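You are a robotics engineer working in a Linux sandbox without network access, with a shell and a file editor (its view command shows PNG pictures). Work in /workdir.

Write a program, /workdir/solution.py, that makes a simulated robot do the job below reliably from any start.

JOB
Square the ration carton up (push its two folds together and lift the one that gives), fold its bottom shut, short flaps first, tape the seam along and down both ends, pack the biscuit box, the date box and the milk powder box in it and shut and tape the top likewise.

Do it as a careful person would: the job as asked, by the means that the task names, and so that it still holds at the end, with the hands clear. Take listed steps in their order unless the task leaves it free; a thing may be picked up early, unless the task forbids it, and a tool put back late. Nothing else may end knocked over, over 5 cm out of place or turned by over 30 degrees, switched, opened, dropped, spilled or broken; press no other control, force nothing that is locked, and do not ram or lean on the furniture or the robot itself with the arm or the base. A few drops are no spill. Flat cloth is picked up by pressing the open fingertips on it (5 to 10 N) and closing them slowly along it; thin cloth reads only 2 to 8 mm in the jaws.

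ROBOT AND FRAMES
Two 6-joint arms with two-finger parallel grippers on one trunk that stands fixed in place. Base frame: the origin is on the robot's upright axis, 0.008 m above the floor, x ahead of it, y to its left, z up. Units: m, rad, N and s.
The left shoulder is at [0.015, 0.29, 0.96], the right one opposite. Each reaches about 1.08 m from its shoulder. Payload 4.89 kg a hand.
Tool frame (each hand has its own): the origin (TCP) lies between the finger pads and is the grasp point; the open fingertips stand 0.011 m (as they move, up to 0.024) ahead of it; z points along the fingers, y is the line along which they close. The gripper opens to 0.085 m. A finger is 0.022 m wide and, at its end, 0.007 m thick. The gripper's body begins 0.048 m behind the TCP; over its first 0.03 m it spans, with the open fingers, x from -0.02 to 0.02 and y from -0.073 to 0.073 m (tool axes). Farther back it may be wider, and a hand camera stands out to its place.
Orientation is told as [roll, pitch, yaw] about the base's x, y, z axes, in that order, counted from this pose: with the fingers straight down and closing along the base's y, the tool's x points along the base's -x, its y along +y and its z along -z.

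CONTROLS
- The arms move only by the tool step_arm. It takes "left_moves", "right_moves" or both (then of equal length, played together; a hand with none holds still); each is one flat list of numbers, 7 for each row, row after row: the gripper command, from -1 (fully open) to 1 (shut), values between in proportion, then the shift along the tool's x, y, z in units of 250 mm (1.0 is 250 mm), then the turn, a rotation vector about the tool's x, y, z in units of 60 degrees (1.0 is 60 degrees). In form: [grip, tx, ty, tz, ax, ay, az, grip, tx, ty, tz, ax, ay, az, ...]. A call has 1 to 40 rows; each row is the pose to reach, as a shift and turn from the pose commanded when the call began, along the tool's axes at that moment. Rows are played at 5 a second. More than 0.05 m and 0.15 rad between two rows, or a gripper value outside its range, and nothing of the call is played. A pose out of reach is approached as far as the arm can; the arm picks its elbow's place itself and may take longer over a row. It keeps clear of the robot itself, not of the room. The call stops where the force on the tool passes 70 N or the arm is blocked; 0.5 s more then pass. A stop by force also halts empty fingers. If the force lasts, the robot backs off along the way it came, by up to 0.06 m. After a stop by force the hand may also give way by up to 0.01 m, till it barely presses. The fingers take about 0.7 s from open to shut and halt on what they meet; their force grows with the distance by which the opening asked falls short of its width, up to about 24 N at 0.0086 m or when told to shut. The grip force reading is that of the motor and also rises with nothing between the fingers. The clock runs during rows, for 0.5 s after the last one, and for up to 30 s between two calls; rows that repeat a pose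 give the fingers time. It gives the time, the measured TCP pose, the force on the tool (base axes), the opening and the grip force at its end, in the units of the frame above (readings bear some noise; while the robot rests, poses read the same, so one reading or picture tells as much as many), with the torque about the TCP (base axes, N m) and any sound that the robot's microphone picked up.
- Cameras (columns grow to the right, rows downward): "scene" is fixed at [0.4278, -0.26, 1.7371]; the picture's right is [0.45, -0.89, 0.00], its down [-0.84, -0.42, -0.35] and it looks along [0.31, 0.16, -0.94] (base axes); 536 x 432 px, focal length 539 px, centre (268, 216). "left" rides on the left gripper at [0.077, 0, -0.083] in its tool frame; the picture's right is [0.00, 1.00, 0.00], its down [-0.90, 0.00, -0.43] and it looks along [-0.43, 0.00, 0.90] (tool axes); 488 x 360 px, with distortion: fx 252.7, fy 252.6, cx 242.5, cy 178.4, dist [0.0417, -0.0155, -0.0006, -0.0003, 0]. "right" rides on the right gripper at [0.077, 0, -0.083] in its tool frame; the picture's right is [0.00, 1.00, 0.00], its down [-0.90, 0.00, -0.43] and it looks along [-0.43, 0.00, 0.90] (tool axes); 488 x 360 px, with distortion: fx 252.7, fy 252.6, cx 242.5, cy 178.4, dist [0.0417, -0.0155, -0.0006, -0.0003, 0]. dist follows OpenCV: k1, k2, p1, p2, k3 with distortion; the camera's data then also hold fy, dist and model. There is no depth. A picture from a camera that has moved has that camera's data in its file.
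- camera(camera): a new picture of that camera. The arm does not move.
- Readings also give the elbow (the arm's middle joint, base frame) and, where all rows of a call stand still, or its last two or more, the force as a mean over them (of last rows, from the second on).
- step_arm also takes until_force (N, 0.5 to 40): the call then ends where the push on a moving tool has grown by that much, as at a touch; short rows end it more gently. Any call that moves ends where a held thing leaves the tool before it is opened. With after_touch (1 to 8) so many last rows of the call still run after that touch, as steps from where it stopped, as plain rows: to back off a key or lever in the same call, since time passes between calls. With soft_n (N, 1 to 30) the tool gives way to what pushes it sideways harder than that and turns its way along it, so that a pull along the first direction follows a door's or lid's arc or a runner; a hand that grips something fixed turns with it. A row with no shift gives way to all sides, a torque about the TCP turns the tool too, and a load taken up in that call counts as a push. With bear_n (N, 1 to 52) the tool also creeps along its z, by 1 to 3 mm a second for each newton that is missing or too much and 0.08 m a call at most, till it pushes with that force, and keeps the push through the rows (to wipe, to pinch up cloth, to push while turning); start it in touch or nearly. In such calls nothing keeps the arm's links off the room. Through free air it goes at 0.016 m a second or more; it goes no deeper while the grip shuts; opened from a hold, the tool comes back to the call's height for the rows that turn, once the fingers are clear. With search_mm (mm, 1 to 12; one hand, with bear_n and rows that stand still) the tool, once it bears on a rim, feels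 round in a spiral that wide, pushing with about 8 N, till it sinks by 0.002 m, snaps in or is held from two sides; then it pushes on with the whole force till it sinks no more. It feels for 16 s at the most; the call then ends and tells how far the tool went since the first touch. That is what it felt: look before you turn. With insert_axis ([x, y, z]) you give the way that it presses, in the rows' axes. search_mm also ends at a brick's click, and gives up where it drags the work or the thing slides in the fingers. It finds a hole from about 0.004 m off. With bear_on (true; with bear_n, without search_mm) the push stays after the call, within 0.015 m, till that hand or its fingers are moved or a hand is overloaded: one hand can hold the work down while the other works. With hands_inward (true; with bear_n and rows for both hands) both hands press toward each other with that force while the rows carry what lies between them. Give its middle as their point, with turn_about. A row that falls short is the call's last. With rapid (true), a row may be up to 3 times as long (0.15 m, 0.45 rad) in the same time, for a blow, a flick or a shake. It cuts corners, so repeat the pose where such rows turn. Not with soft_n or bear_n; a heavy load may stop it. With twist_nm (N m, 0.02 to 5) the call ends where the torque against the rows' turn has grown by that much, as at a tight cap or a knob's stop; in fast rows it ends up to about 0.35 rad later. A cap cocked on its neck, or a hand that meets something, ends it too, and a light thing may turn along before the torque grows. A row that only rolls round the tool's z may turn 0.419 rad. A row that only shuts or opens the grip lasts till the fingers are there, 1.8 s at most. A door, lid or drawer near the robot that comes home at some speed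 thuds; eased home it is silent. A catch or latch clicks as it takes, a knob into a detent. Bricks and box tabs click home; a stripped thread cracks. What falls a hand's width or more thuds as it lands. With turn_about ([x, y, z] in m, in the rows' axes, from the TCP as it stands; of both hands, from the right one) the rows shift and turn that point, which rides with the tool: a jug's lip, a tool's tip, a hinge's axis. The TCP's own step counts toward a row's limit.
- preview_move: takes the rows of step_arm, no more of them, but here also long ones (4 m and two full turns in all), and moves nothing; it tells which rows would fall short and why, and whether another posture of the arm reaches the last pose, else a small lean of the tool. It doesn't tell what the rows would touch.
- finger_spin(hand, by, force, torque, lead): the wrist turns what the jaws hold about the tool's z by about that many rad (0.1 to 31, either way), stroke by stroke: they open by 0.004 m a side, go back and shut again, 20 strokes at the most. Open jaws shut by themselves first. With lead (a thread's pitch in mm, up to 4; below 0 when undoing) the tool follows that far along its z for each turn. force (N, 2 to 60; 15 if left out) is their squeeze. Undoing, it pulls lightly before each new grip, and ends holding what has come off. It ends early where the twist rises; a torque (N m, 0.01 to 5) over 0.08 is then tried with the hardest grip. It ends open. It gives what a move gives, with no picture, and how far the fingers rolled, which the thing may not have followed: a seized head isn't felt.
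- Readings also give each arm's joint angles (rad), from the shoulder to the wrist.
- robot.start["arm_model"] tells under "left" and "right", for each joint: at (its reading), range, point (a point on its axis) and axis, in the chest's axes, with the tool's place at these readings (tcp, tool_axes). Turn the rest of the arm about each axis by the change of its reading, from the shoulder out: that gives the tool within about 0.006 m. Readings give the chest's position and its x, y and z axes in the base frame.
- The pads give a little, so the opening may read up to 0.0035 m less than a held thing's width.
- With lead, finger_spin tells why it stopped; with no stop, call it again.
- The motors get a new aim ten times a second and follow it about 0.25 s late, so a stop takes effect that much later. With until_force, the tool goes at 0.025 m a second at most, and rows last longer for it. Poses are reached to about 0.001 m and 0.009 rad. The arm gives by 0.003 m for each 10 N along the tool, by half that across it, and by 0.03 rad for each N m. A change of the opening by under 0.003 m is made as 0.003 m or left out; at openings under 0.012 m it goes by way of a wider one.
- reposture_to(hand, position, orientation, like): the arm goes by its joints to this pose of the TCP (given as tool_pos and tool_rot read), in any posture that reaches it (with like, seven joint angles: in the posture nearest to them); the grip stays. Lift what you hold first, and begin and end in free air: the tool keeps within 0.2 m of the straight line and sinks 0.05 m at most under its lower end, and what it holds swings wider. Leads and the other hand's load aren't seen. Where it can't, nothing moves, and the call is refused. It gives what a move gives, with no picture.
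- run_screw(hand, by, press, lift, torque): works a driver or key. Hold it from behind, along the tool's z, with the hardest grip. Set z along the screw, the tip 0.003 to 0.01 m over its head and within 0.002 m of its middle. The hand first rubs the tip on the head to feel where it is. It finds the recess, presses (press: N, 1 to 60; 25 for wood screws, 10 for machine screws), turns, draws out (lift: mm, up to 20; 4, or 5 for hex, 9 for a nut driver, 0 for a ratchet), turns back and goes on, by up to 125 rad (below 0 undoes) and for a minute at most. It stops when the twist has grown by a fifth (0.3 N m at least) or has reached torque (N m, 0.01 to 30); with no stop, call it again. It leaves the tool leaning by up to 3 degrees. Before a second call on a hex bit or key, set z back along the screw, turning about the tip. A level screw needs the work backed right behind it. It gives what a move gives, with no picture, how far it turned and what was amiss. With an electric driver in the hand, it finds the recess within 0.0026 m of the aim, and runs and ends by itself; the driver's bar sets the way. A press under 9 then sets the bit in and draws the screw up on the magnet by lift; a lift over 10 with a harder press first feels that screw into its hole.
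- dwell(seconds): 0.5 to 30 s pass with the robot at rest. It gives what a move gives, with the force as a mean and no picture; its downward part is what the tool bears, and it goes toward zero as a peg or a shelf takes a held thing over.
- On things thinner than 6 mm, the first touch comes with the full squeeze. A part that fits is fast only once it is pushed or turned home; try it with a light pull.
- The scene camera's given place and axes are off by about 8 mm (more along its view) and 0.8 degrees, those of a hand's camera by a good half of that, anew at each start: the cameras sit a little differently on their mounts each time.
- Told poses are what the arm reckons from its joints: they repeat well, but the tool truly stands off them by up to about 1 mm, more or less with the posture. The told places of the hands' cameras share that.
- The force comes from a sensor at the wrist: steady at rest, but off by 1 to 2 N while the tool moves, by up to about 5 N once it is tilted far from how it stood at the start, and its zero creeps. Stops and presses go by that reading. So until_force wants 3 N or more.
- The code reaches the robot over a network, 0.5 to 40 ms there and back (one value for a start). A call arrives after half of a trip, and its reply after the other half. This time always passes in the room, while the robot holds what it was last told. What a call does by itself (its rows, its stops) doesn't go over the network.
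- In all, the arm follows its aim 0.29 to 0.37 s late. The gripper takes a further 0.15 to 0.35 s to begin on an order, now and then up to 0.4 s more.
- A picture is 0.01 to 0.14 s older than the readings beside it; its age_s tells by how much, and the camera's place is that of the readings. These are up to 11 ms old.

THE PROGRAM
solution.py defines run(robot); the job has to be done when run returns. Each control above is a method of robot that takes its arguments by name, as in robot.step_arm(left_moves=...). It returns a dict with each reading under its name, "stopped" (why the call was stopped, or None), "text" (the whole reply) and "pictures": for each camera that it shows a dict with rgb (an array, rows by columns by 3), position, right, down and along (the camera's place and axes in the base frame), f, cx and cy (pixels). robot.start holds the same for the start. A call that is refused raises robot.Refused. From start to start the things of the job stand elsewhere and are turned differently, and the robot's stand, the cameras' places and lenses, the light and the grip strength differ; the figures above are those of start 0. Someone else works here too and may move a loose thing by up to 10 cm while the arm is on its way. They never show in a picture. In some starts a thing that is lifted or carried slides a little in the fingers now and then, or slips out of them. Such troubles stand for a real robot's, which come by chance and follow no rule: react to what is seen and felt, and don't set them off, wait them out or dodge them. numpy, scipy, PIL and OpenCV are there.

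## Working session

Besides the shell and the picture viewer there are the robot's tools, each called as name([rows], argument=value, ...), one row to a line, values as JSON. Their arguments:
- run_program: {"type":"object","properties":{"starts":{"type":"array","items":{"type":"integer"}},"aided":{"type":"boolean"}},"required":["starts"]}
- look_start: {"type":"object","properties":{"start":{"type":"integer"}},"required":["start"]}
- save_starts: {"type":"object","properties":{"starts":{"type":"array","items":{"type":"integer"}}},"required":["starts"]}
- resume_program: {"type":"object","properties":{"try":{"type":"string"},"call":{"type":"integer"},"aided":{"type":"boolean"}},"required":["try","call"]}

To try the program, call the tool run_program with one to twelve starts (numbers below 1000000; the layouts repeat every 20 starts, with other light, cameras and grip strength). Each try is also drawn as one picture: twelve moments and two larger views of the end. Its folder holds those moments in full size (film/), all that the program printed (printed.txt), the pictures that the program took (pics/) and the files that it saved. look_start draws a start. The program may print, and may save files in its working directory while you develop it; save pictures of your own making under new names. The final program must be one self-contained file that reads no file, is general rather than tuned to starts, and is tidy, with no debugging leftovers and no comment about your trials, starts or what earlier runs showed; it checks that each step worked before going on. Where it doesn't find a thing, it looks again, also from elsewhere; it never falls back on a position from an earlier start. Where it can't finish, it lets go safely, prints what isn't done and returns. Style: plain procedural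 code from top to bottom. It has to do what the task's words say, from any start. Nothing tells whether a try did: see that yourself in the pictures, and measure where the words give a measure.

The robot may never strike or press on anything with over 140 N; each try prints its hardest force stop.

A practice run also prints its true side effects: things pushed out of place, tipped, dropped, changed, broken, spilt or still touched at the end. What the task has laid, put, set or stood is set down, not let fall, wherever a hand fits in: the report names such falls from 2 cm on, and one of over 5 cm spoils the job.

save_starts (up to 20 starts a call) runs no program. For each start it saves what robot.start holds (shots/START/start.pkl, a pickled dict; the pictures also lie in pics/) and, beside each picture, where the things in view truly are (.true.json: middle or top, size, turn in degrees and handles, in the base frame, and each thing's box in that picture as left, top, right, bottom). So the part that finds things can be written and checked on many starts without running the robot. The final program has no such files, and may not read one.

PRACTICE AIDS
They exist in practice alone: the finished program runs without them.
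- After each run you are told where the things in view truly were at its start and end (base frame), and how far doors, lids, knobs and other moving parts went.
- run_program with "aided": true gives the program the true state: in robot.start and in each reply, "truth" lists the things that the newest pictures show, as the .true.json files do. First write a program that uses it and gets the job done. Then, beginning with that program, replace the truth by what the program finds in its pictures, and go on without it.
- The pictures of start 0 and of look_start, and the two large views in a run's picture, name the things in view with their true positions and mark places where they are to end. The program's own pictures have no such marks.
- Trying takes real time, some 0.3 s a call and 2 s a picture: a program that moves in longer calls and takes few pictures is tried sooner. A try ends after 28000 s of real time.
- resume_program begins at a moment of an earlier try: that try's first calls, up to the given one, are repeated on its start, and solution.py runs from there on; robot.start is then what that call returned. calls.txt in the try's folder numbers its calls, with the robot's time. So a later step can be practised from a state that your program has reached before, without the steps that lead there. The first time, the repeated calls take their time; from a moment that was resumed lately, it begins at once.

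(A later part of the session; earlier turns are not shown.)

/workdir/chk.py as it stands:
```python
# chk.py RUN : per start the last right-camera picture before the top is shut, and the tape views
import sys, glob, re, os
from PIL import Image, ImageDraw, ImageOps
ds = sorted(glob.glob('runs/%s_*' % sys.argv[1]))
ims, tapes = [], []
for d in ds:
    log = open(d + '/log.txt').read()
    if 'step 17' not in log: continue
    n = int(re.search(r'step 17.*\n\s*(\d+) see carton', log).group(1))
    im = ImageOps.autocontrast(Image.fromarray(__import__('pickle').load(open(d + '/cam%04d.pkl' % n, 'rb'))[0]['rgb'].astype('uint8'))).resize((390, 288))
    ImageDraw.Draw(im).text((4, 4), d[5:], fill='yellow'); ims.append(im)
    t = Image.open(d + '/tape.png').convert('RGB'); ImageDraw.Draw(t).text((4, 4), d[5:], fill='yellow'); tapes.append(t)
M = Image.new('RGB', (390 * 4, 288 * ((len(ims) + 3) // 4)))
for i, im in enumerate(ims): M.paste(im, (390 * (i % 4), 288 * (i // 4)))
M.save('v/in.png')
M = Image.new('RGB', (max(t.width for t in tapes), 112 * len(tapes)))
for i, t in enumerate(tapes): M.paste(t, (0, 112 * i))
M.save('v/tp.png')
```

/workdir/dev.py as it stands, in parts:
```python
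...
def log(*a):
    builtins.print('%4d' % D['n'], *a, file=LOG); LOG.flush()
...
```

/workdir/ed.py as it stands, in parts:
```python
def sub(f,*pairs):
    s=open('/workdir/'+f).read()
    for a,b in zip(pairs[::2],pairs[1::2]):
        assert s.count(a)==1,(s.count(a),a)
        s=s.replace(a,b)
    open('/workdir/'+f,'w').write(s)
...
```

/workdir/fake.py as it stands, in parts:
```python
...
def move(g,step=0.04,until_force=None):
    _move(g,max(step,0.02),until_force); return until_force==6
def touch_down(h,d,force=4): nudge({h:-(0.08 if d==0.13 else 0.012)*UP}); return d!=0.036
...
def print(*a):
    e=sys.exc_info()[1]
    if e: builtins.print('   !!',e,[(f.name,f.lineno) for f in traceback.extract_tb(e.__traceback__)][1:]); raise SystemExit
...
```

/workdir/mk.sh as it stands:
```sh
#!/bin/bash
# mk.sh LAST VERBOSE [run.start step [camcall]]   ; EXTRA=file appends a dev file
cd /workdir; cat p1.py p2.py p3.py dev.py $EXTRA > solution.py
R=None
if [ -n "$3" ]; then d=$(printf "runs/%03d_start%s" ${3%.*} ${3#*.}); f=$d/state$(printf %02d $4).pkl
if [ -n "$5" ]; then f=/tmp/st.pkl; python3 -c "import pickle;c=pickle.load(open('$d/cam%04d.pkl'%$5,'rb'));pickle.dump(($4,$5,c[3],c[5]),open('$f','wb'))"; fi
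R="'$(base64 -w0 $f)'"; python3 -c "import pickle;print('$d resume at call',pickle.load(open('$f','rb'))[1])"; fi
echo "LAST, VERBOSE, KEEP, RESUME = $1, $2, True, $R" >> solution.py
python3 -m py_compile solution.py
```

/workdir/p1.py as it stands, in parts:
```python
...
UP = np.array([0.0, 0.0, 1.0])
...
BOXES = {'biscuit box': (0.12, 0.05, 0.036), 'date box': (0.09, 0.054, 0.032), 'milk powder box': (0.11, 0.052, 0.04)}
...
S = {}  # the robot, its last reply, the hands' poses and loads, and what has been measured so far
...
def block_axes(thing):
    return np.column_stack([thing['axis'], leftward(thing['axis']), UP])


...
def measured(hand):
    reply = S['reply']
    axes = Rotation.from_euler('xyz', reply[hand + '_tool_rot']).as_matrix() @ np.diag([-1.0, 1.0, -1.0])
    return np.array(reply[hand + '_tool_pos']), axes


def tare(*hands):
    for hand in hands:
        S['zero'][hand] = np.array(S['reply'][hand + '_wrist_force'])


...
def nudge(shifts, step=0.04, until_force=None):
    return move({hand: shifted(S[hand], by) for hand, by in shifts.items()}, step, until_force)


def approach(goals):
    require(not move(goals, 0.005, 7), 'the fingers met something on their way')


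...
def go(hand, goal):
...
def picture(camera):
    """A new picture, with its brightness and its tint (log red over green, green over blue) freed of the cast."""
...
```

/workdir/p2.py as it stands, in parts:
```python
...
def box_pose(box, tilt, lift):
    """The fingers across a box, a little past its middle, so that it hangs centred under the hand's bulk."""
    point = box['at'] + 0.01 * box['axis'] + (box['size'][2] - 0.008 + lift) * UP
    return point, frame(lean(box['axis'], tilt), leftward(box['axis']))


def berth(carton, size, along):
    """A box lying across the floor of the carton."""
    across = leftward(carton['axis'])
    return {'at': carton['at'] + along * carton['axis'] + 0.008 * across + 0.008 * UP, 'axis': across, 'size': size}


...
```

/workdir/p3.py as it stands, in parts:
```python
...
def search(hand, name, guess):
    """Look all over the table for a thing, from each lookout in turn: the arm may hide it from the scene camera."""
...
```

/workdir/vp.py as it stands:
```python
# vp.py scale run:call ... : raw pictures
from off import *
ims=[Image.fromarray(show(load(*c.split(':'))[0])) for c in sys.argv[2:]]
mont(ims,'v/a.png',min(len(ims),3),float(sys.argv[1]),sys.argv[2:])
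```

```bash
cd /workdir && python3 chk.py 085 2>&1 | tail -30; for s in 124 125 123; do echo "--- $s"; grep -n -B7 -A6 PRINT runs/085_start$s/log.txt | grep -v 'press\|heard: rip' | cut -c1-260 | head -70; done
```

```text
--- 124
226- 106 see milk powder box [0.636 0.175]  -29 h0.040 fit 0.74  tilt None
227- 108 see milk powder box [0.625 0.174]  -28 h0.040 fit 0.83  tilt None
228- 110 see milk powder box [0.626 0.172]  -28 h0.040 fit 0.82  tilt None
229- 113 grip {'left': np.float64(0.048999999999999995)} [(0.0512, 7.0)]
230- 118 grip {'left': np.float64(0.061)} [(0.0611, 0.2)]
231- 122 see date box [0.519 0.055]  -174 h0.032 fit 0.84  tilt None
232- 124 see date box [0.519 0.055]  5 h0.032 fit 0.83  tilt None
233: 126 PRINT Trying again, since the fingers met something on their way [('park_box', 1194), ('pick_box', 1152), ('approach', 326), ('require', 251)] [[-0.7, 1.1, 1.5], [0.0, -0.1, 0.0]]
234- 134 see date box [0.579 0.004]  4 h0.032 fit 0.75  tilt None
235- 136 see date box [0.58  0.003]  3 h0.032 fit 0.84  tilt None
236- 138 see date box [0.579 0.003]  4 h0.032 fit 0.83  tilt None
237- 141 grip {'left': np.float64(0.051)} [(0.0538, 8.5)]
238- 146 grip {'left': np.float64(0.063)} [(0.0634, 0.0)]
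239- 150 see biscuit box [0.473 0.186]  -148 h0.036 fit 0.84  tilt None
--
486- 736 taped ([(0.124, -0.011), (0.124, -0.015)], [(0.124, -0.03), (0.124, -0.047)]) 55 (0, 48, 0) hold 47 0.000 calls 23
487- 737    ['heard: snap'] [-0.6, 0.6, -4.6]
488- 738 STOP stopped in row 4 (left hand): the held thing left the tool; the commanded pose is now the measured one
489- 739 === step 19 put_gun_back t=1666
490- 743 grip {'right': 0.055} [(0.055, 0.0)]
491- 747 see tape gun [ 0.473 -0.563] heel0 16 h0.058 fit 0.84  tilt None
492: 754 PRINT The carton is packed and taped.  
493- 755 grip {'left': 0.0619} [(0.0621, 0.1)]
--- 125
231- 119 grip {'left': np.float64(0.04499999999999999)} [(0.0451, 0.0)]
232- 120 grip {'left': np.float64(0.04199999999999999)} [(0.0424, 0.2)]
233- 121 grip {'left': np.float64(0.038999999999999986)} [(0.0392, 0.1)]
234- 122 grip {'left': np.float64(0.03599999999999998)} [(0.0365, 0.1)]
235- 123 grip {'left': np.float64(0.03299999999999998)} [(0.0332, 0.1)]
236- 124 grip {'left': np.float64(0.029999999999999978)} [(0.0305, 0.3)]
237- 125 grip {'left': np.float64(0.026999999999999975)} [(0.0273, 0.1)]
238: 125 PRINT Trying again, since the fingers missed the date box [('park_box', 1194), ('pick_box', 1159)] [[0.6, 1.0, 3.3], [0.3, 0.0, 0.2]]
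239- 127 grip {'left': 0.0393} [(0.0392, 0.0)]
240- 132 see date box [0.46  0.068]  -103 h0.032 fit 0.63  tilt None
241- 134 see date box [0.46  0.065]  -104 h0.032 fit 0.84  tilt None
242- 136 see date box [0.46  0.065]  -102 h0.032 fit 0.83  tilt None
243- 139 grip {'left': np.float64(0.051)} [(0.0537, 8.0)]
244- 144 grip {'left': np.float64(0.063)} [(0.0632, 0.1)]
--
484- 757 taped ([(0.124, -0.011), (0.124, -0.015)], [(0.124, -0.03), (0.124, -0.047)]) 55 (0, 48, 0) hold 48 0.000 calls 27
485- 758    ['heard: snap'] [-1.0, -0.7, -3.0]
486- 759 === step 19 put_gun_back t=1661
487- 763 grip {'right': 0.055} [(0.0551, 0.1)]
488- 766 see tape gun [ 0.55  -0.476] heel0 16 h0.058 fit 0.84  tilt None
489: 774 PRINT The carton is packed and taped.  
490- 775 grip {'left': 0.0611} [(0.0613, 0.0)]
--- 123
280- 315 see tape gun [ 0.635 -0.538] heel0 13 h0.058 fit 0.84  tilt None
281- 315 pick gun (0, 48, 0) heel 0
282- 318 see tape gun [ 0.638 -0.538] heel0 14 h0.058 fit 0.58  tilt None
283- 321 grip {'right': 0.0} [(0.0224, 42.0)]
284- 322 hold (47, 0.0)
285- 324 STOP stopped in row 8 (right hand): the held thing left the tool; the commanded pose is now the measured one
286- 324    ['heard: thud'] [0.6, -1.2, 1.6]
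287: 324 PRINT Trying again, since the tape gun slipped out of the fingers [('tape_seam', 1607), ('go', 413), ('play', 304)] [[-1.9, 1.2, 5.8], [0.6, -1.2, 1.6]]
288- 326 grip {'right': 0.012} [(0.0119, 0.0)]
289- 329 see tape gun [ 0.604 -0.55 ] heel90 -34 h0.130 fit 0.79  tilt None
290- 331 see tape gun [ 0.607 -0.547] heel90 -32 h0.130 fit 0.74  tilt None
291- 331 pick gun (0, 48, -4) heel 90
292- 335 grip {'right': 0.0} [(0.0578, 40.3)]
293- 339 grip {'right': 0.08499999999999999} [(0.0851, 0.2)]
294- 340 REACH ['right hand out of reach, approached as far as the arm can: row 2 (row 2: joint 6 at its end (1 is at the shoulder); short by 0.008 m and 0.017 rad)']
295: 340 PRINT Trying again, since a pose was out of reach [('tape_seam', 1602), ('fetch_gun', 1306), ('set_gun_down', 1296), ('move', 317), ('play', 294), ('require', 251)] [[-1.2, 0.7, 5.3], [-0.1, -2.6, -0.1]]
296- 342 REACH ['right hand out of reach, approached as far as the arm can: row 2 (row 2: joint 6 at its end (1 is at the shoulder); short by 0.01 m and 0.017 rad)']
297- 347 see tape gun [ 0.647 -0.528] heel0 -28 h0.058 fit 0.83  tilt None
298- 347 pick gun (0, 48, -4) heel 0
299- 351 see tape gun [ 0.648 -0.529] heel0 -29 h0.058 fit 0.54  tilt None
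300- 354 grip {'right': 0.0} [(0.0224, 41.3)]
301- 355 hold (45, 0.002)
--
390- 542 grip {'left': 0.04, 'right': 0.04} [(0.0399, 0.1), (0.0399, 0.0)]
391- 546 see carton [0.508 0.033]  160 h0.187 fit 0.68  
392- 546 === step 14 pack t=1323
393- 550 see carton [0.508 0.033]  160 h0.187 fit 0.72  
394- 552 see biscuit box [0.33  0.142]  -106 h0.036 fit 0.84  tilt None
395- 552 DRAG ('left', 'biscuit box') (array([0.33 , 0.142, 0.8  ]), array([-0., -0., -1.]), array([-0.01,  0.  ,  0.  ])) cpu 1
397: 559 PRINT Trying again, since the biscuit box lay out of reach [('pack', 1658), ('pick_box', 1143), ('require', 251)] [[0.9, -0.7, 0.4], [0.9, -0.1, 0.3]]
398- 561 grip {'left': 0.026500000000000003} [(0.0264, 0.0)]
399- 566 see carton [0.509 0.033]  160 h0.187 fit 0.72  
400- 568 see biscuit box [0.32  0.142]  -106 h0.036 fit 0.84  tilt None
401- 570 see biscuit box [0.322 0.142]  -105 h0.036 fit 0.84  tilt None
402- 573 grip {'left': np.float64(0.047)} [(0.0492, 6.6)]
403- 579 grip {'left': np.float64(0.059)} [(0.0587, 0.1)]
--
497- 794 taped ([(0.124, -0.011), (0.124, -0.015)], [(0.124, -0.03), (0.124, -0.047)]) 55 (0, 48, 0) hold 47 0.000 calls 23
498- 795    ['heard: snap'] [-0.7, -0.8, -3.8]
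499- 796 === step 19 put_gun_back t=1772
500- 797 STOP stopped in row 39 (right hand): the held thing left the tool; the commanded pose is now the measured one
501- 797    ['heard: thud'] [-0.4, -0.6, 1.0]
502: 797 PRINT Trying again, since the tape gun slipped out of the fingers [('put_gun_back', 1314), ('set_gun_down', 1293), ('go', 413), ('play', 304)] [[0.2, -0.2, -0.3], [-0.4, -0.6, 1.0]]
503- 799 grip {'left': 0.0615} [(0.0617, 0.0)]
504- 800 grip {'right': 0.012} [(0.0119, 0.1)]
505- 804 see tape gun None  tilt None
506- 806 see tape gun [ 0.722 -0.542] heel180 -26 h0.065 fit 0.79  tilt None
507- 808 see tape gun [ 0.725 -0.539] heel180 -26 h0.065 fit 0.84  tilt None
508- 810 see tape gun [ 0.723 -0.537] heel180 -26 h0.065 fit 0.91  tilt None
509- 810 pick gun (0, 48, 0) heel 180
510- 814 grip {'right': 0.0} [(0.0221, 41.9)]
511- 815 STOP stopped in row 5 (right hand): the held thing left the tool; the commanded pose is now the measured one
512: 815 PRINT Trying again, since the tape gun slipped out of the fingers [('put_gun_back', 1319), ('pick_gun', 1767), ('pick_gun', 1255), ('nudge', 322), ('move', 317), ('play', 304)] [[0.4, -0.1, 0.6], [1.0, -1.2, 0.4]]
513- 817 grip {'left': 0.0737} [(0.0736, 0.0)]
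514- 818 grip {'right': 0.012} [(0.0119, 0.0)]
515- 823 see tape gun [ 0.722 -0.535] heel180 -25 h0.065 fit 0.88  tilt None
516- 825 see tape gun [ 0.726 -0.536] heel180 -24 h0.065 fit 0.90  tilt None
517- 825 pick gun (0, 48, -4) heel 180
518- 829 grip {'right': 0.0} [(0.0221, 41.4)]
--
527- 858 see tape gun [ 0.624 -0.559] heel0 -16 h0.058 fit 0.80  tilt None
528- 858 pick gun (0, 48, 0) heel 0
529- 860 see tape gun [ 0.624 -0.559] heel0 -16 h0.058 fit 0.56  tilt None
530- 863 grip {'right': 0.0} [(0.0221, 41.5)]
531- 864 hold (45, 0.0)
532- 868 grip {'right': 0.055} [(0.0551, 0.0)]
533- 871 see tape gun [ 0.636 -0.537] heel0 14 h0.058 fit 0.84  tilt None
534: 880 PRINT The carton is packed and taped.  
```

View /workdir/v/tp.png

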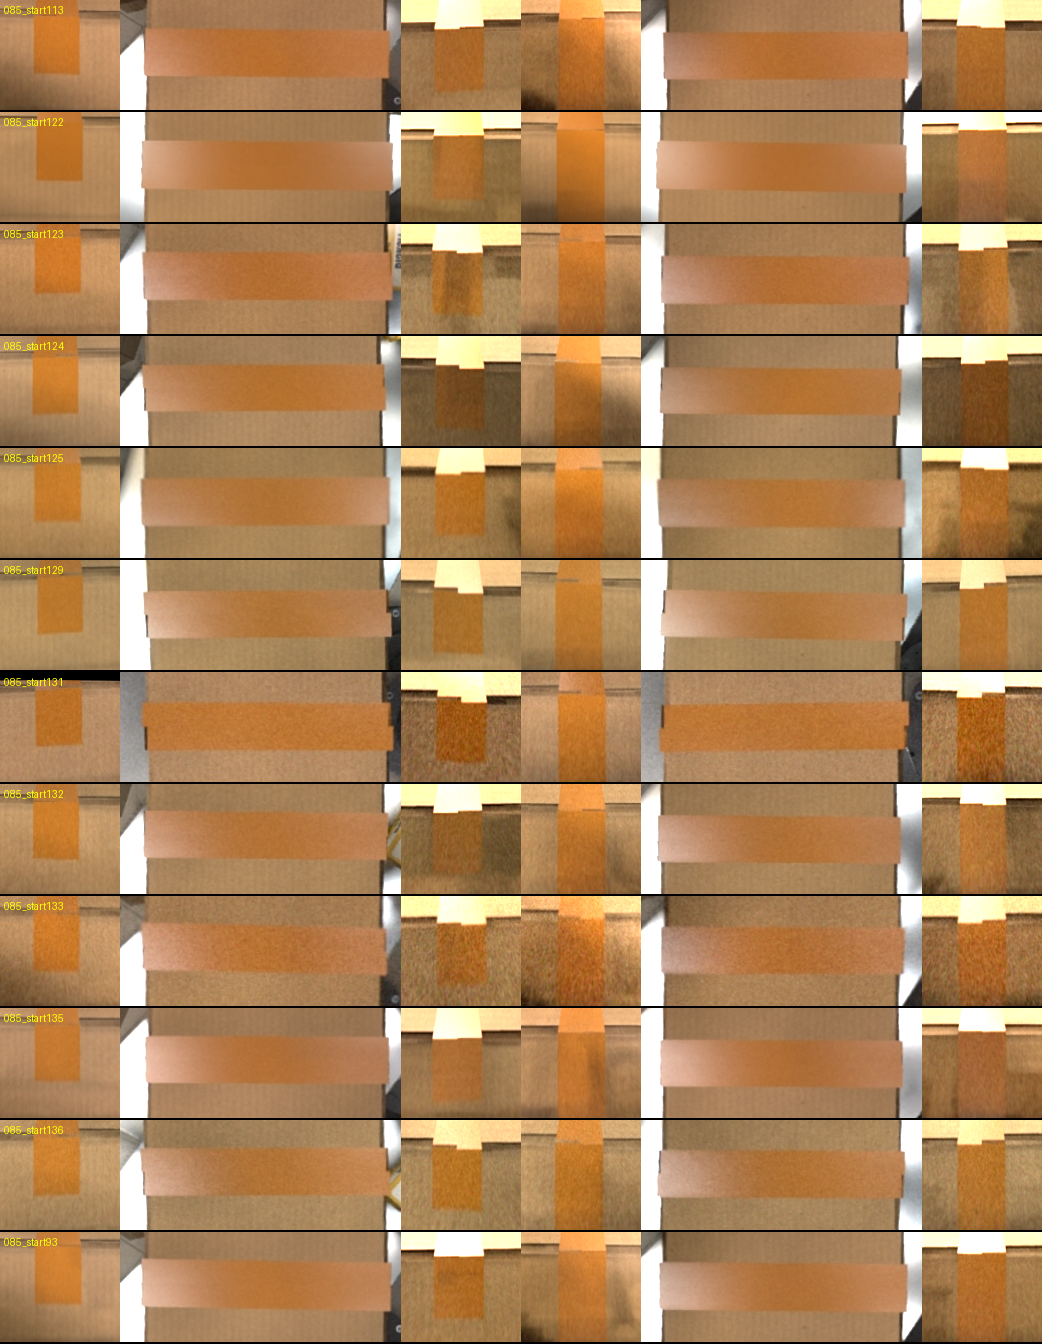

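```bash
cd /workdir && sed -n '/=== step 14/,/=== step 17/p' runs/085_start125/log.txt | cut -c1-200; grep -n '' runs/085_start125/calls.txt | sed -n 575,625p | cut -c1-220; cat chk.py; cat off.py
```

```text
 525 === step 14 pack t=1245
 529 see carton [ 0.489 -0.006]  170 h0.187 fit 0.62  
 531 see biscuit box [0.435 0.239]  -172 h0.036 fit 0.83  tilt None
 533 see biscuit box [0.434 0.239]  7 h0.036 fit 0.84  tilt None
 536 grip {'left': np.float64(0.047)} [(0.0489, 7.4)]
 543 grip {'left': np.float64(0.059)} [(0.0597, 0.0)]
 547 see carton [ 0.488 -0.004]  168 h0.187 fit 0.59  
 548 inside biscuit box (array([-0.039,  0.002,  0.008]), 178, 0.69)
 548 === step 15 pack t=1296
 550 see carton [ 0.489 -0.006]  168 h0.187 fit 0.60  
 552 see date box [0.56  0.345]  -104 h0.032 fit 0.84  tilt None
 554 see date box [0.561 0.348]  76 h0.032 fit 0.82  tilt None
 557 grip {'left': np.float64(0.051)} [(0.0537, 7.9)]
 563 grip {'left': np.float64(0.063)} [(0.0632, 0.1)]
 566 see carton [ 0.489 -0.006]  170 h0.187 fit 0.60  
 567 inside date box (array([0.039, 0.004, 0.008]), 178, 0.83)
 567 === step 16 pack t=1340
 569 see carton [ 0.488 -0.006]  168 h0.187 fit 0.59  
 583 see milk powder box [0.672 0.268]  46 h0.040 fit 0.84  tilt None
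 585 see milk powder box [0.672 0.269]  46 h0.040 fit 0.83  tilt None
 588 grip {'left': np.float64(0.048999999999999995)} [(0.0513, 7.3)]
 593 grip {'left': np.float64(0.061)} [(0.0608, 0.7)]
 596 see carton [ 0.489 -0.006]  168 h0.187 fit 0.58  
 597 inside milk powder box (array([0.007, 0.009, 0.008]), -179, 0.79)
 597 === step 17 shut_flaps t=1410
575:575 1360.2 s step_arm
576:576 1361.7 s step_arm
577:577 1363.0 s step_arm
578:578 1366.4 s step_arm
579:579 1367.8 s step_arm
580:580 1370.5 s step_arm
581:581 1374.0 s step_arm
582:582 1374.8 s step_arm
583:583 1374.8 s camera
584:584 1379.4 s step_arm
585:585 1379.4 s camera
586:586 1381.1 s step_arm
587:587 1383.5 s step_arm
588:588 1385.9 s step_arm
589:589 1387.3 s step_arm
590:590 1394.1 s step_arm
591:591 1395.0 s step_arm
592:592 1403.4 s step_arm
593:593 1404.7 s step_arm
594:594 1407.8 s step_arm
595:595 1409.8 s step_arm
596:596 1409.8 s camera
597:597 1410.0 s camera
598:598 1414.9 s step_arm
599:599 1415.8 s step_arm
600:600 1420.3 s step_arm
601:601 1420.3 s camera
602:602 1422.5 s step_arm
603:603 1426.2 s step_arm
604:604 1427.4 s step_arm
605:605 1435.0 s step_arm
606:606 1435.8 s step_arm
607:607 1439.3 s step_arm
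608:608 1440.6 s step_arm
609:609 1447.2 s step_arm
610:610 1448.7 s step_arm
611:611 1450.0 s step_arm
612:612 1451.4 s step_arm
613:613 1452.9 s step_arm
614:614 1454.2 s step_arm
615:615 1458.0 s step_arm
616:616 1459.7 s step_arm
617:617 1460.7 s step_arm
618:618 1462.6 s step_arm
619:619 1464.7 s step_arm
620:620 1465.9 s step_arm
621:621 1467.6 s step_arm
622:622 1469.8 s step_arm
623:623 1470.7 s step_arm
624:624 1471.6 s step_arm
625:625 1472.5 s step_arm
# chk.py RUN : per start the last right-camera picture before the top is shut, and the tape views
import sys, glob, re, os
from PIL import Image, ImageDraw, ImageOps
ds = sorted(glob.glob('runs/%s_*' % sys.argv[1]))
ims, tapes = [], []
for d in ds:
    log = open(d + '/log.txt').read()
    if 'step 17' not in log: continue
    n = int(re.search(r'step 17.*\n\s*(\d+) see carton', log).group(1))
    im = ImageOps.autocontrast(Image.fromarray(__import__('pickle').load(open(d + '/cam%04d.pkl' % n, 'rb'))[0]['rgb'].astype('uint8'))).resize((390, 288))
    ImageDraw.Draw(im).text((4, 4), d[5:], fill='yellow'); ims.append(im)
    t = Image.open(d + '/tape.png').convert('RGB'); ImageDraw.Draw(t).text((4, 4), d[5:], fill='yellow'); tapes.append(t)
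M = Image.new('RGB', (390 * 4, 288 * ((len(ims) + 3) // 4)))
for i, im in enumerate(ims): M.paste(im, (390 * (i % 4), 288 * (i // 4)))
M.save('v/in.png')
M = Image.new('RGB', (max(t.width for t in tapes), 112 * len(tapes)))
for i, t in enumerate(tapes): M.paste(t, (0, 112 * i))
M.save('v/tp.png')
import os
if os.path.exists("/workdir/v/a.png"): os.remove("/workdir/v/a.png")
import pickle, sys, glob, time
exec(open('/workdir/p1.py').read()+open('/workdir/p2.py').read()+open('/workdir/p3.py').read())
from ortho import mont, Image
np.set_printoptions(precision=3,suppress=True,linewidth=200)
class Fake:
    def __init__(s,p,c): s.r={'pictures':{c:p}}
    def camera(s,camera): return s.r
def rundir(r): return glob.glob('/workdir/runs/%03d_start%s'%(int(str(r).split('.')[0]), str(r).split('.')[1] if '.' in str(r) else '*'))[0]
def load(run,c):
    raw,cam,T,s,r,th=pickle.load(open(rundir(run)+'/cam%04d.pkl'%int(c),'rb')); S.clear(); S.update(s,reply=r,robot=Fake(raw,cam)); S['mount'].setdefault(cam,np.zeros(3)); THINGS.clear(); THINGS.update(th)
    return picture(cam),T
def show(pic): return (255*(pic['rgb']/255.)**0.7).astype(np.uint8)
def draw(im,pic,f,col=(255,0,0),top=True):
    for z in (0,f['size'][2]) if top else (0,):
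        P=f['at']+(np.array([[-.5,-.5,0],[.5,-.5,0],[.5,.5,0],[-.5,.5,0]])*f['size'])@block_axes(f).T+z*UP
        cv2.polylines(im,[np.stack(project(pic,P),-1).round().astype(np.int32)],True,col,1)
import json
def raw(run, n):
    f = glob.glob(rundir(run) + '/pics/%03d_*.png' % n)[0]; j = json.load(open(f[:-4] + '.json'))
    p = {k: np.array(v) if isinstance(v, list) else v for k, v in j.items()}; p['rgb'] = np.array(Image.open(f).convert('RGB'))
    return p, f.split('_')[-1][:-4]
def fresh(table=0.74):
    S.clear(); THINGS.clear(); S.update(table=table, cast={}, mount=dict.fromkeys(['scene', *SIDE], np.zeros(3)), load=dict.fromkeys(SIDE), reply={h + k: [0, 0, 0] for h in SIDE for k in ('_tool_rot', '_tool_pos')})
def png(run, n):
    p, cam = raw(run, n); S['robot'] = Fake(p, cam); return picture(cam)
```

View /workdir/v/in.png

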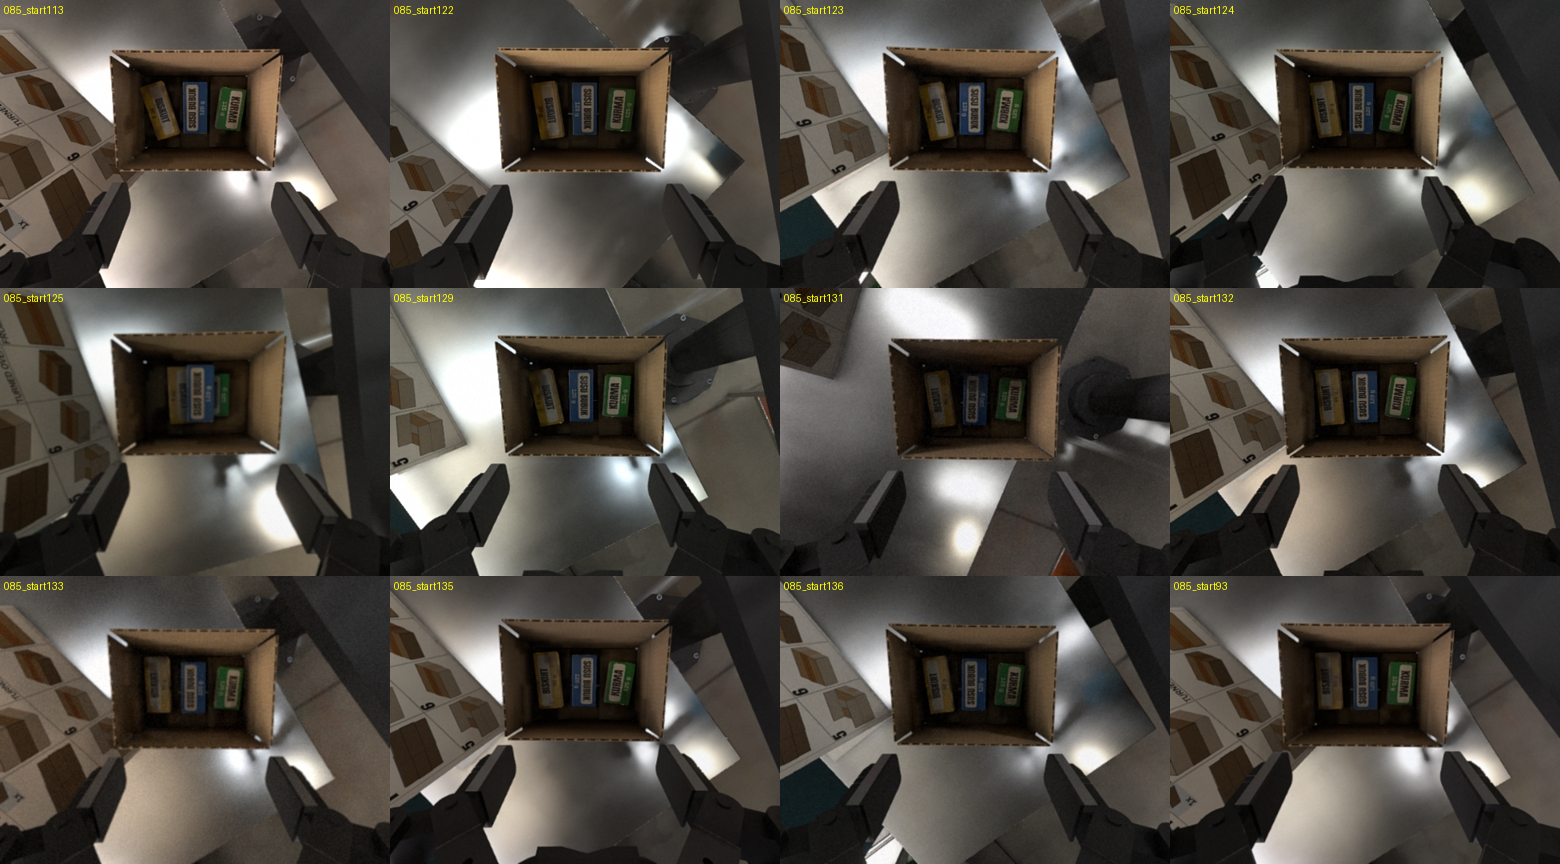

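```bash
cd /workdir && python3 - <<'E'
import glob,re
for d in sorted(glob.glob('runs/0[78]*')):
    try: L=open(d+'/log.txt').read()
    except: continue
    m=re.search(r'step 16.*?\n\s*(\d+) see carton.*?\n(.*?)\n',L,re.S)
    if not m: continue
    n0=int(m.group(1)); n1=int(m.group(2).split()[0])
    T=[float(l.split()[1]) for l in open(d+'/calls.txt') if l[0].isdigit()]
    if n1-n0!=7: print(d,n1-n0,m.group(2)[:60],[round(T[i]-T[i-1],1) for i in range(n0,n1)])
    else: print(d[5:],end=' ')
E
cat x_box.py | head -30
```

```text
runs/070_start41 1  479 see milk powder box None  tilt None [0.1]
runs/070_start48 1  445 see milk powder box None  tilt None [0.1]
runs/070_start59 1  508 see milk powder box None  tilt None [0.1]
runs/070_start64 1  458 see milk powder box None  tilt None [0.1]
runs/070_start65 1  486 see milk powder box None  tilt None [0.2]
runs/070_start69 1  453 see milk powder box None  tilt None [0.1]
runs/070_start73 1  449 see milk powder box None  tilt None [0.1]
runs/070_start75 1  489 see milk powder box None  tilt None [0.2]
runs/070_start77 1  459 see milk powder box None  tilt None [0.2]
runs/070_start98 1  459 see milk powder box None  tilt None [0.1]
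runs/073_start64 10  601 see milk powder box [0.585 0.293]  -28 h0.040 fit 0.82  [7.2, 6.8, 4.4, 2.3, 2.0, 2.0, 1.3, 2.6, 8.2, 0.0]
runs/074_start64 14  596 see milk powder box [0.585 0.293]  -29 h0.040 fit 0.83  [7.2, 0.8, 6.8, 1.2, 1.4, 1.4, 1.1, 1.4, 1.5, 1.1, 1.5, 2.6, 7.3, 0.0]
078_start60 078_start62 078_start63 078_start66 078_start70 078_start71 078_start72 078_start74 078_start76 079_start61 079_start67 079_start68 079_start79 079_start80 079_start81 079_start82 079_start83 079_start84 079_start85 083_start100 083_start101 083_start102 083_start103 runs/083_start104 2  554 see carton [0.493 0.001]  146 h0.187 fit 0.54   [1.5, 0.0]
083_start105 083_start106 runs/083_start107 2  528 see carton [0.53  0.018]  158 h0.187 fit 0.54   [1.4, 0.0]
083_start108 083_start109 083_start99 runs/084_start110 2  577 see carton [0.57  0.029]  160 h0.187 fit 0.56   [1.4, 0.0]
runs/084_start111 2  539 see carton [ 0.667 -0.105]  170 h0.187 fit 0.51   [1.4, 0.0]
084_start112 084_start113 084_start114 084_start115 084_start116 084_start117 084_start118 084_start119 084_start126 084_start93 085_start113 085_start122 085_start123 085_start124 runs/085_start125 14  583 see milk powder box [0.672 0.268]  46 h0.040 fit 0.84   [2.2, 6.9, 4.0, 1.5, 1.3, 3.0, 1.5, 1.3, 3.4, 1.4, 2.7, 3.5, 0.8, 0.0]
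085_start129 085_start131 085_start132 085_start133 085_start135 085_start136 085_start93 _play = play; G = np.random.default_rng(SEED := 2); LEFT = {}
def play(paths, until_force=None):
    name = S['load']['left']
    if name not in BOXES or list(paths) != ['left'] or len(paths["left"]) < 16 or until_force or LEFT.setdefault(name, 3) == 0: return _play(paths, until_force)
    LEFT[name] -= 1; P = paths['left']; i = int(G.integers(len(P) // 3, len(P) * 3 // 4))
    _play({'left': P[:i + 1]})
    log('DROP', name, i, len(P), S['left'][0], 'from carton %.3f' % distance(S['left'][0] * [1, 1, 0] + S['table'] * UP, THINGS['carton']))
    S['load']['left'] = None; S['fallen'][name] = 0; S['opening']['left'] += 0.007
    _play({'left': [P[i]] + P[i:i + 3]})
    raise RuntimeError('dropped')
```

```bash
cd /workdir && cat > x_gap.py <<'E'
def spread_boxes(carton):
    S['opening']['left'] = 0.0
    gaps = [berth(carton, BOXES['date box'], along) for along in (-0.001, -0.007, 0.005)]
    go('left', box_pose(gaps[0], 0, 0.2))
    for gap in gaps:
        approach({'left': box_pose(gap, 0, 0.05)})
        tare('left')
        t = touch_down('left', 0.036)
        log('probe', t, 'lift %.4f' % (measured('left')[0][2] - box_pose(gap, 0, 0)[0][2]), (np.array(S['reply']['left_wrist_force']) - S['zero']['left']) @ block_axes(carton), S['reply']['left_ft_torque'], S['reply']['text'][:300])
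        nudge({'left': 0.015 * UP}, 0.005)
    gap = gaps[0]
    for lift in np.arange(0.05, 0.007, -0.004):
        move({'left': box_pose(gap, 0, lift)}, 0.004)
        log('at %.4f' % (measured('left')[0][2] - box_pose(gap, 0, 0)[0][2]), (np.array(S['reply']['left_wrist_force']) - S['zero']['left']) @ block_axes(carton), np.array(S['reply']['left_ft_torque']) @ block_axes(carton))
    picture('left'); picture('scene')
    raise SystemExit
E
EXTRA=x_gap.py ./mk.sh 16 1 85.125 16
```

```text
runs/085_start125 resume at call 567
```

resume_program(try="085_start125", call=567, aided=true)

```text
start 125: the program ran to its end; ended at 1390 s after 30 calls; force stops 0; side effects: none; picture: runs/086_start125/film.png
truly, at the start (base frame, m): ration carton middle [0.48, -0.117, 0.744], turned -88.0 degrees; biscuit box middle [0.435, 0.238, 0.76], turned -172.0 degrees; ration carton inside top [0.435, -0.119, 0.831], turned -88.0 degrees; date box middle [0.376, 0.088, 0.758], turned 76.0 degrees; milk powder box middle [0.591, 0.187, 0.762], turned 45.0 degrees; ration carton back wall middle [0.487, -0.287, 0.754], turned to 178.0 degrees (shut 90.0, open 0.0); ration carton back top flap middle [0.581, -0.283, 0.754], turned to 0.0 degrees (shut 90.0, open 0.0); ration carton back bottom flap middle [0.393, -0.291, 0.754], turned to 0.0 degrees (shut 90.0, open 0.0); ration carton front top flap middle [0.573, -0.113, 0.744], turned to 0.0 degrees (shut 90.0, open 0.0); ration carton left wall middle [0.478, -0.082, 0.751], turned to 2.0 degrees (shut 90.0, open 0.0); ration carton left top flap middle [0.568, -0.079, 0.751], turned to 0.0 degrees (shut 90.0, open 0.0); ration carton front bottom flap middle [0.386, -0.121, 0.744], turned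 to 0.0 degrees (shut 90.0, open 0.0); ration carton left bottom flap middle [0.388, -0.086, 0.751], turned to 0.0 degrees (shut 90.0, open 0.0); leaflet middle [0.812, -0.056, 0.875], turned -85.0 degrees; red tape gun middle [0.548, -0.479, 0.771], turned 16.0 degrees
truly, at the end (base frame, m): ration carton middle [0.47, -0.065, 0.795], turned 168.0 degrees; biscuit box middle [0.531, 0.004, 0.767], turned 79.0 degrees; ration carton inside top [0.489, 0.02, 0.75], turned 168.0 degrees; date box middle [0.442, 0.025, 0.765], turned -106.0 degrees; milk powder box middle [0.672, 0.267, 0.762], turned 46.0 degrees
truly, parts that move: ration carton back wall turns from 90 (shut) to 0 (open) degrees: 178 at the start, 47.2 to 178 on the way, 89.5 at the end; ration carton back top flap turns from 90 (shut) to 0 (open) degrees: 0 at the start, 0 to 2 on the way, 1.4 at the end; ration carton back bottom flap turns from 90 (shut) to 0 (open) degrees: 0 at the start, 0 to 90.3 on the way, 90 at the end; ration carton front top flap turns from 90 (shut) to 0 (open) degrees: 0 at the start, 0 to 1.1 on the way, 0.3 at the end; ration carton left wall turns from 90 (shut) to 0 (open) degrees: 2 at the start, 2 to 132.8 on the way, 90.5 at the end; ration carton left top flap turns from 90 (shut) to 0 (open) degrees: 0 at the start, 0 to 0 on the way, -0 at the end; ration carton front bottom flap turns from 90 (shut) to 0 (open) degrees: 0 at the start, 0 to 90.3 on the way, 90 at the end; ration carton left bottom flap turns from 90 (shut) to 0 (open) degrees: 0 at the start, -0.5 to 91.9 on the way, 89.8 at the end
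```

```bash
cd /workdir && cut -c1-330 runs/086_start125/log.txt | grep -v '^left\|^right\|^time'; ls runs/086_start125/*.pkl; python3 vp.py 1.4 86.125:569 86.125:594 86.125:595
```

```text
 567 === step 16 pack t=1340
 569 see carton [ 0.488 -0.004]  168 h0.187 fit 0.57 ERR [ 2. -2.] mm -0.4 deg bbf=90 bw=90 fbf=90 lbf=90 lw=90 rbf=90 rw=90
 572 probe True lift 0.0228 [-1.239  1.075  1.2  ] [-0.03, 0.02, 0.03] time_s: 1354.3
 575 probe True lift 0.0290 [0.254 0.256 0.3  ] [-0.11, -0.02, 0.01] time_s: 1360.2
 578 probe True lift 0.0287 [0.568 0.218 1.7  ] [-0.09, -0.03, 0.02] time_s: 1366.3
 580 at 0.0500 [ 0.412 -0.018 -0.7  ] [0.167 0.034 0.01 ]
 581 at 0.0462 [0.392 0.08  0.9  ] [0.145 0.04  0.02 ]
 582 at 0.0414 [0.548 0.316 0.7  ] [0.108 0.073 0.03 ]
 583 at 0.0376 [1.118 0.023 0.4  ] [0.143 0.151 0.03 ]
 584 at 0.0340 [0.528 0.414 0.3  ] [0.09  0.059 0.04 ]
 585 at 0.0303 [0.608 0.022 0.   ] [0.139 0.069 0.04 ]
 586 at 0.0261 [0.312 0.472 0.5  ] [0.086 0.028 0.03 ]
 587 at 0.0218 [-0.078 -0.118  0.9  ] [0.157 0.032 0.02 ]
 588 at 0.0181 [0.428 0.904 0.2  ] [0.021 0.045 0.03 ]
 589 at 0.0140 [0.136 0.334 0.5  ] [ 0.094 -0.011  0.03 ]
 590 at 0.0100 [ 0.138 -0.176  0.6  ] [0.153 0.001 0.04 ]
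 593 grip {'left': 0.012} [(0.0119, 0.0)]
runs/086_start125/cam0569.pkl
runs/086_start125/cam0591.pkl
runs/086_start125/cam0592.pkl
runs/086_start125/state16.pklTraceback (most recent call last):
  File "/workdir/vp.py", line 3, in <module>
    ims=[Image.fromarray(show(load(*c.split(':'))[0])) for c in sys.argv[2:]]
                              ~~~~^^^^^^^^^^^^^^^
  File "/workdir/off.py", line 12, in load
    raw,cam,T,s,r,th=pickle.load(open(rundir(run)+'/cam%04d.pkl'%int(c),'rb')); S.clear(); S.update(s,reply=r,robot=Fake(raw,cam)); S['mount'].setdefault(cam,np.zeros(3)); THINGS.clear(); THINGS.update(th)
                                 ~~~~^^^^^^^^^^^^^^^^^^^^^^^^^^^^^^^^^^^^^^^^
FileNotFoundError: [Errno 2] No such file or directory: '/workdir/runs/086_start125/cam0594.pkl'
```

```bash
cd /workdir && cat ed.py && cat > e.py <<'E'
from ed import *
sub("""for along in (-0.001, -0.007, 0.005)]
    S['opening']['left'] = 0.0""", """for along in (-0.001, -0.007, 0.005)]
    S['opening']['left'] = 0.0""")
sub("    for gap in gaps:\n        approach({'left': box_pose(gap, 0, 0.05)})", "    for gap in 2 * gaps:  # a touch on a box's edge shoves the box aside, so each spot is worth a second try\n        approach({'left': box_pose(gap, 0, 0.05)})")
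E
python3 e.py; grep -n "gun\|PRINT\|thud" runs/084_start110/log.txt | sed -n '/step 19/,$p' | cut -c1-170 | head -90; python3 vp.py 1.0 84.110:831 84.110:833 84.110:853 84.110:896 84.110:917 84.110:940
```

```text
def sub(f,*pairs):
    s=open('/workdir/'+f).read()
    for a,b in zip(pairs[::2],pairs[1::2]):
        assert s.count(a)==1,(s.count(a),a)
        s=s.replace(a,b)
    open('/workdir/'+f,'w').write(s)
def fn(f,name,new):
    s=open('/workdir/'+f).read(); a=s.index('def '+name+'(')
    b=s.find('\n\n\n',a); b=len(s)-1 if b<0 else b
    s=s[:a]+new.strip('\n')+s[b:] if new.strip() else s[:a]+s[b+3:]
    open('/workdir/'+f,'w').write(s)
510: 820 === step 19 put_gun_back t=1837
512: 821    ['heard: thud'] [-0.4, -2.2, -1.9]
513: 821 PRINT Trying again, since the tape gun slipped out of the fingers [('put_gun_back', 1312), ('set_gun_down', 1291), ('go', 413), ('play', 304)] [[0.2, 0.1, -0.4],
516: 828 see tape gun None  tilt None
517: 831 see tape gun [ 0.94  -0.371] heel180 89 h0.065 fit 0.78  tilt None
518: 833 see tape gun None  tilt None
519: 835 see tape gun None  tilt None
520: 836 see tape gun None  tilt None
521: 838 see tape gun None  tilt None
522: 839 see tape gun None  tilt None
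523: 841 see tape gun None  tilt None
524: 842 see tape gun None  tilt None
525: 844 see tape gun None  tilt None
526: 845 see tape gun None  tilt None
527: 847 see tape gun None  tilt None
528: 848 see tape gun None  tilt None
529: 848 PRINT Trying again, since the tape gun is nowhere to be seen [('put_gun_back', 1313), ('look_at', 962), ('search', 942), ('require', 251)] [[1.8, 0.8, 0.8], [0.9
531: 853 see tape gun None  tilt None
532: 855 see tape gun None  tilt None
533: 857 see tape gun None  tilt None
534: 858 see tape gun None  tilt None
535: 860 see tape gun None  tilt None
536: 861 see tape gun None  tilt None
537: 863 see tape gun None  tilt None
538: 864 see tape gun None  tilt None
539: 866 see tape gun None  tilt None
540: 867 see tape gun None  tilt None
541: 869 see tape gun None  tilt None
542: 870 see tape gun None  tilt None
543: 870 PRINT Trying again, since the tape gun is nowhere to be seen [('put_gun_back', 1313), ('look_at', 962), ('search', 942), ('require', 251)] [[0.7, 0.4, -0.1], [0.
544: 875 see tape gun None  tilt None
545: 877 see tape gun None  tilt None
546: 879 see tape gun None  tilt None
547: 880 see tape gun None  tilt None
548: 882 see tape gun None  tilt None
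549: 883 see tape gun None  tilt None
550: 885 see tape gun None  tilt None
551: 886 see tape gun None  tilt None
552: 888 see tape gun None  tilt None
553: 889 see tape gun None  tilt None
554: 891 see tape gun None  tilt None
555: 892 see tape gun None  tilt None
556: 892 PRINT Trying again, since the tape gun is nowhere to be seen [('put_gun_back', 1313), ('look_at', 962), ('search', 942), ('require', 251)] [[1.2, 0.0, -0.4], [0.
557: 896 see tape gun [ 0.895 -0.388] heel180 85 h0.065 fit 0.50  tilt None
558: 898 see tape gun None  tilt None
559: 900 see tape gun None  tilt None
560: 902 see tape gun None  tilt None
561: 903 see tape gun None  tilt None
562: 905 see tape gun None  tilt None
563: 906 see tape gun None  tilt None
564: 908 see tape gun None  tilt None
565: 909 see tape gun None  tilt None
566: 911 see tape gun None  tilt None
567: 912 see tape gun [ 0.891 -0.388] heel180 84 h0.065 fit 0.51  tilt None
568: 914 see tape gun None  tilt None
569: 915 see tape gun None  tilt None
570: 917 see tape gun [ 0.883 -0.39 ] heel180 85 h0.065 fit 0.70  tilt None
571: 919 see tape gun None  tilt None
572: 921 see tape gun [ 0.883 -0.392] heel180 85 h0.065 fit 0.49  tilt None
573: 923 see tape gun None  tilt None
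574: 925 see tape gun None  tilt None
575: 926 see tape gun None  tilt None
576: 928 see tape gun None  tilt None
577: 929 see tape gun None  tilt None
578: 931 see tape gun None  tilt None
579: 932 see tape gun None  tilt None
580: 934 see tape gun None  tilt None
581: 935 see tape gun [ 0.879 -0.401] heel180 82 h0.065 fit 0.46  tilt None
582: 937 see tape gun None  tilt None
583: 938 see tape gun None  tilt None
584: 940 see tape gun [ 0.87  -0.392] heel180 83 h0.065 fit 0.79  tilt None
586: 942 pick gun (0, 48, 0) heel 180
589: 954 see tape gun [ 0.73  -0.609] heel90 46 h0.130 fit 0.77  tilt None
590: 956 see tape gun [ 0.728 -0.609] heel90 46 h0.130 fit 0.72  tilt None
591: 958 see tape gun [ 0.729 -0.609] heel90 46 h0.130 fit 0.73  tilt None
592: 958 pick gun (0, 48, 0) heel 90
595: 971 see tape gun [ 0.761 -0.591] heel0 11 h0.058 fit 0.83  tilt None
596: 973 see tape gun [ 0.761 -0.591] heel0 11 h0.058 fit 0.84  tilt None
597: 973 pick gun (0, 48, 0) heel 0
598: 975 see tape gun [ 0.761 -0.591] heel0 12 h0.058 fit 0.56  tilt None
602: 986 see tape gun [ 0.766 -0.576] heel0 40 h0.058 fit 0.78  tilt None
603: 993 PRINT The carton is packed and taped.  Traceback (most recent call last):
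  File "/workdir/e.py", line 2, in <module>
    sub("""for along in (-0.001, -0.007, 0.005)]
    ~~~^^^^^^^^^^^^^^^^^^^^^^^^^^^^^^^^^^^^^^^^^
        S['opening']['left'] = 0.0""", """for along in (-0.001, -0.007, 0.005)]
        ^^^^^^^^^^^^^^^^^^^^^^^^^^^^^^^^^^^^^^^^^^^^^^^^^^^^^^^^^^^^^^^^^^^^^^^
        S['opening']['left'] = 0.0""")
        ^^^^^^^^^^^^^^^^^^^^^^^^^^^^^^
  File "/workdir/ed.py", line 2, in sub
    s=open('/workdir/'+f).read()
      ~~~~^^^^^^^^^^^^^^^
FileNotFoundError: [Errno 2] No such file or directory: "/workdir/for along in (-0.001, -0.007, 0.005)]\n    S['opening']['left'] = 0.0"
```

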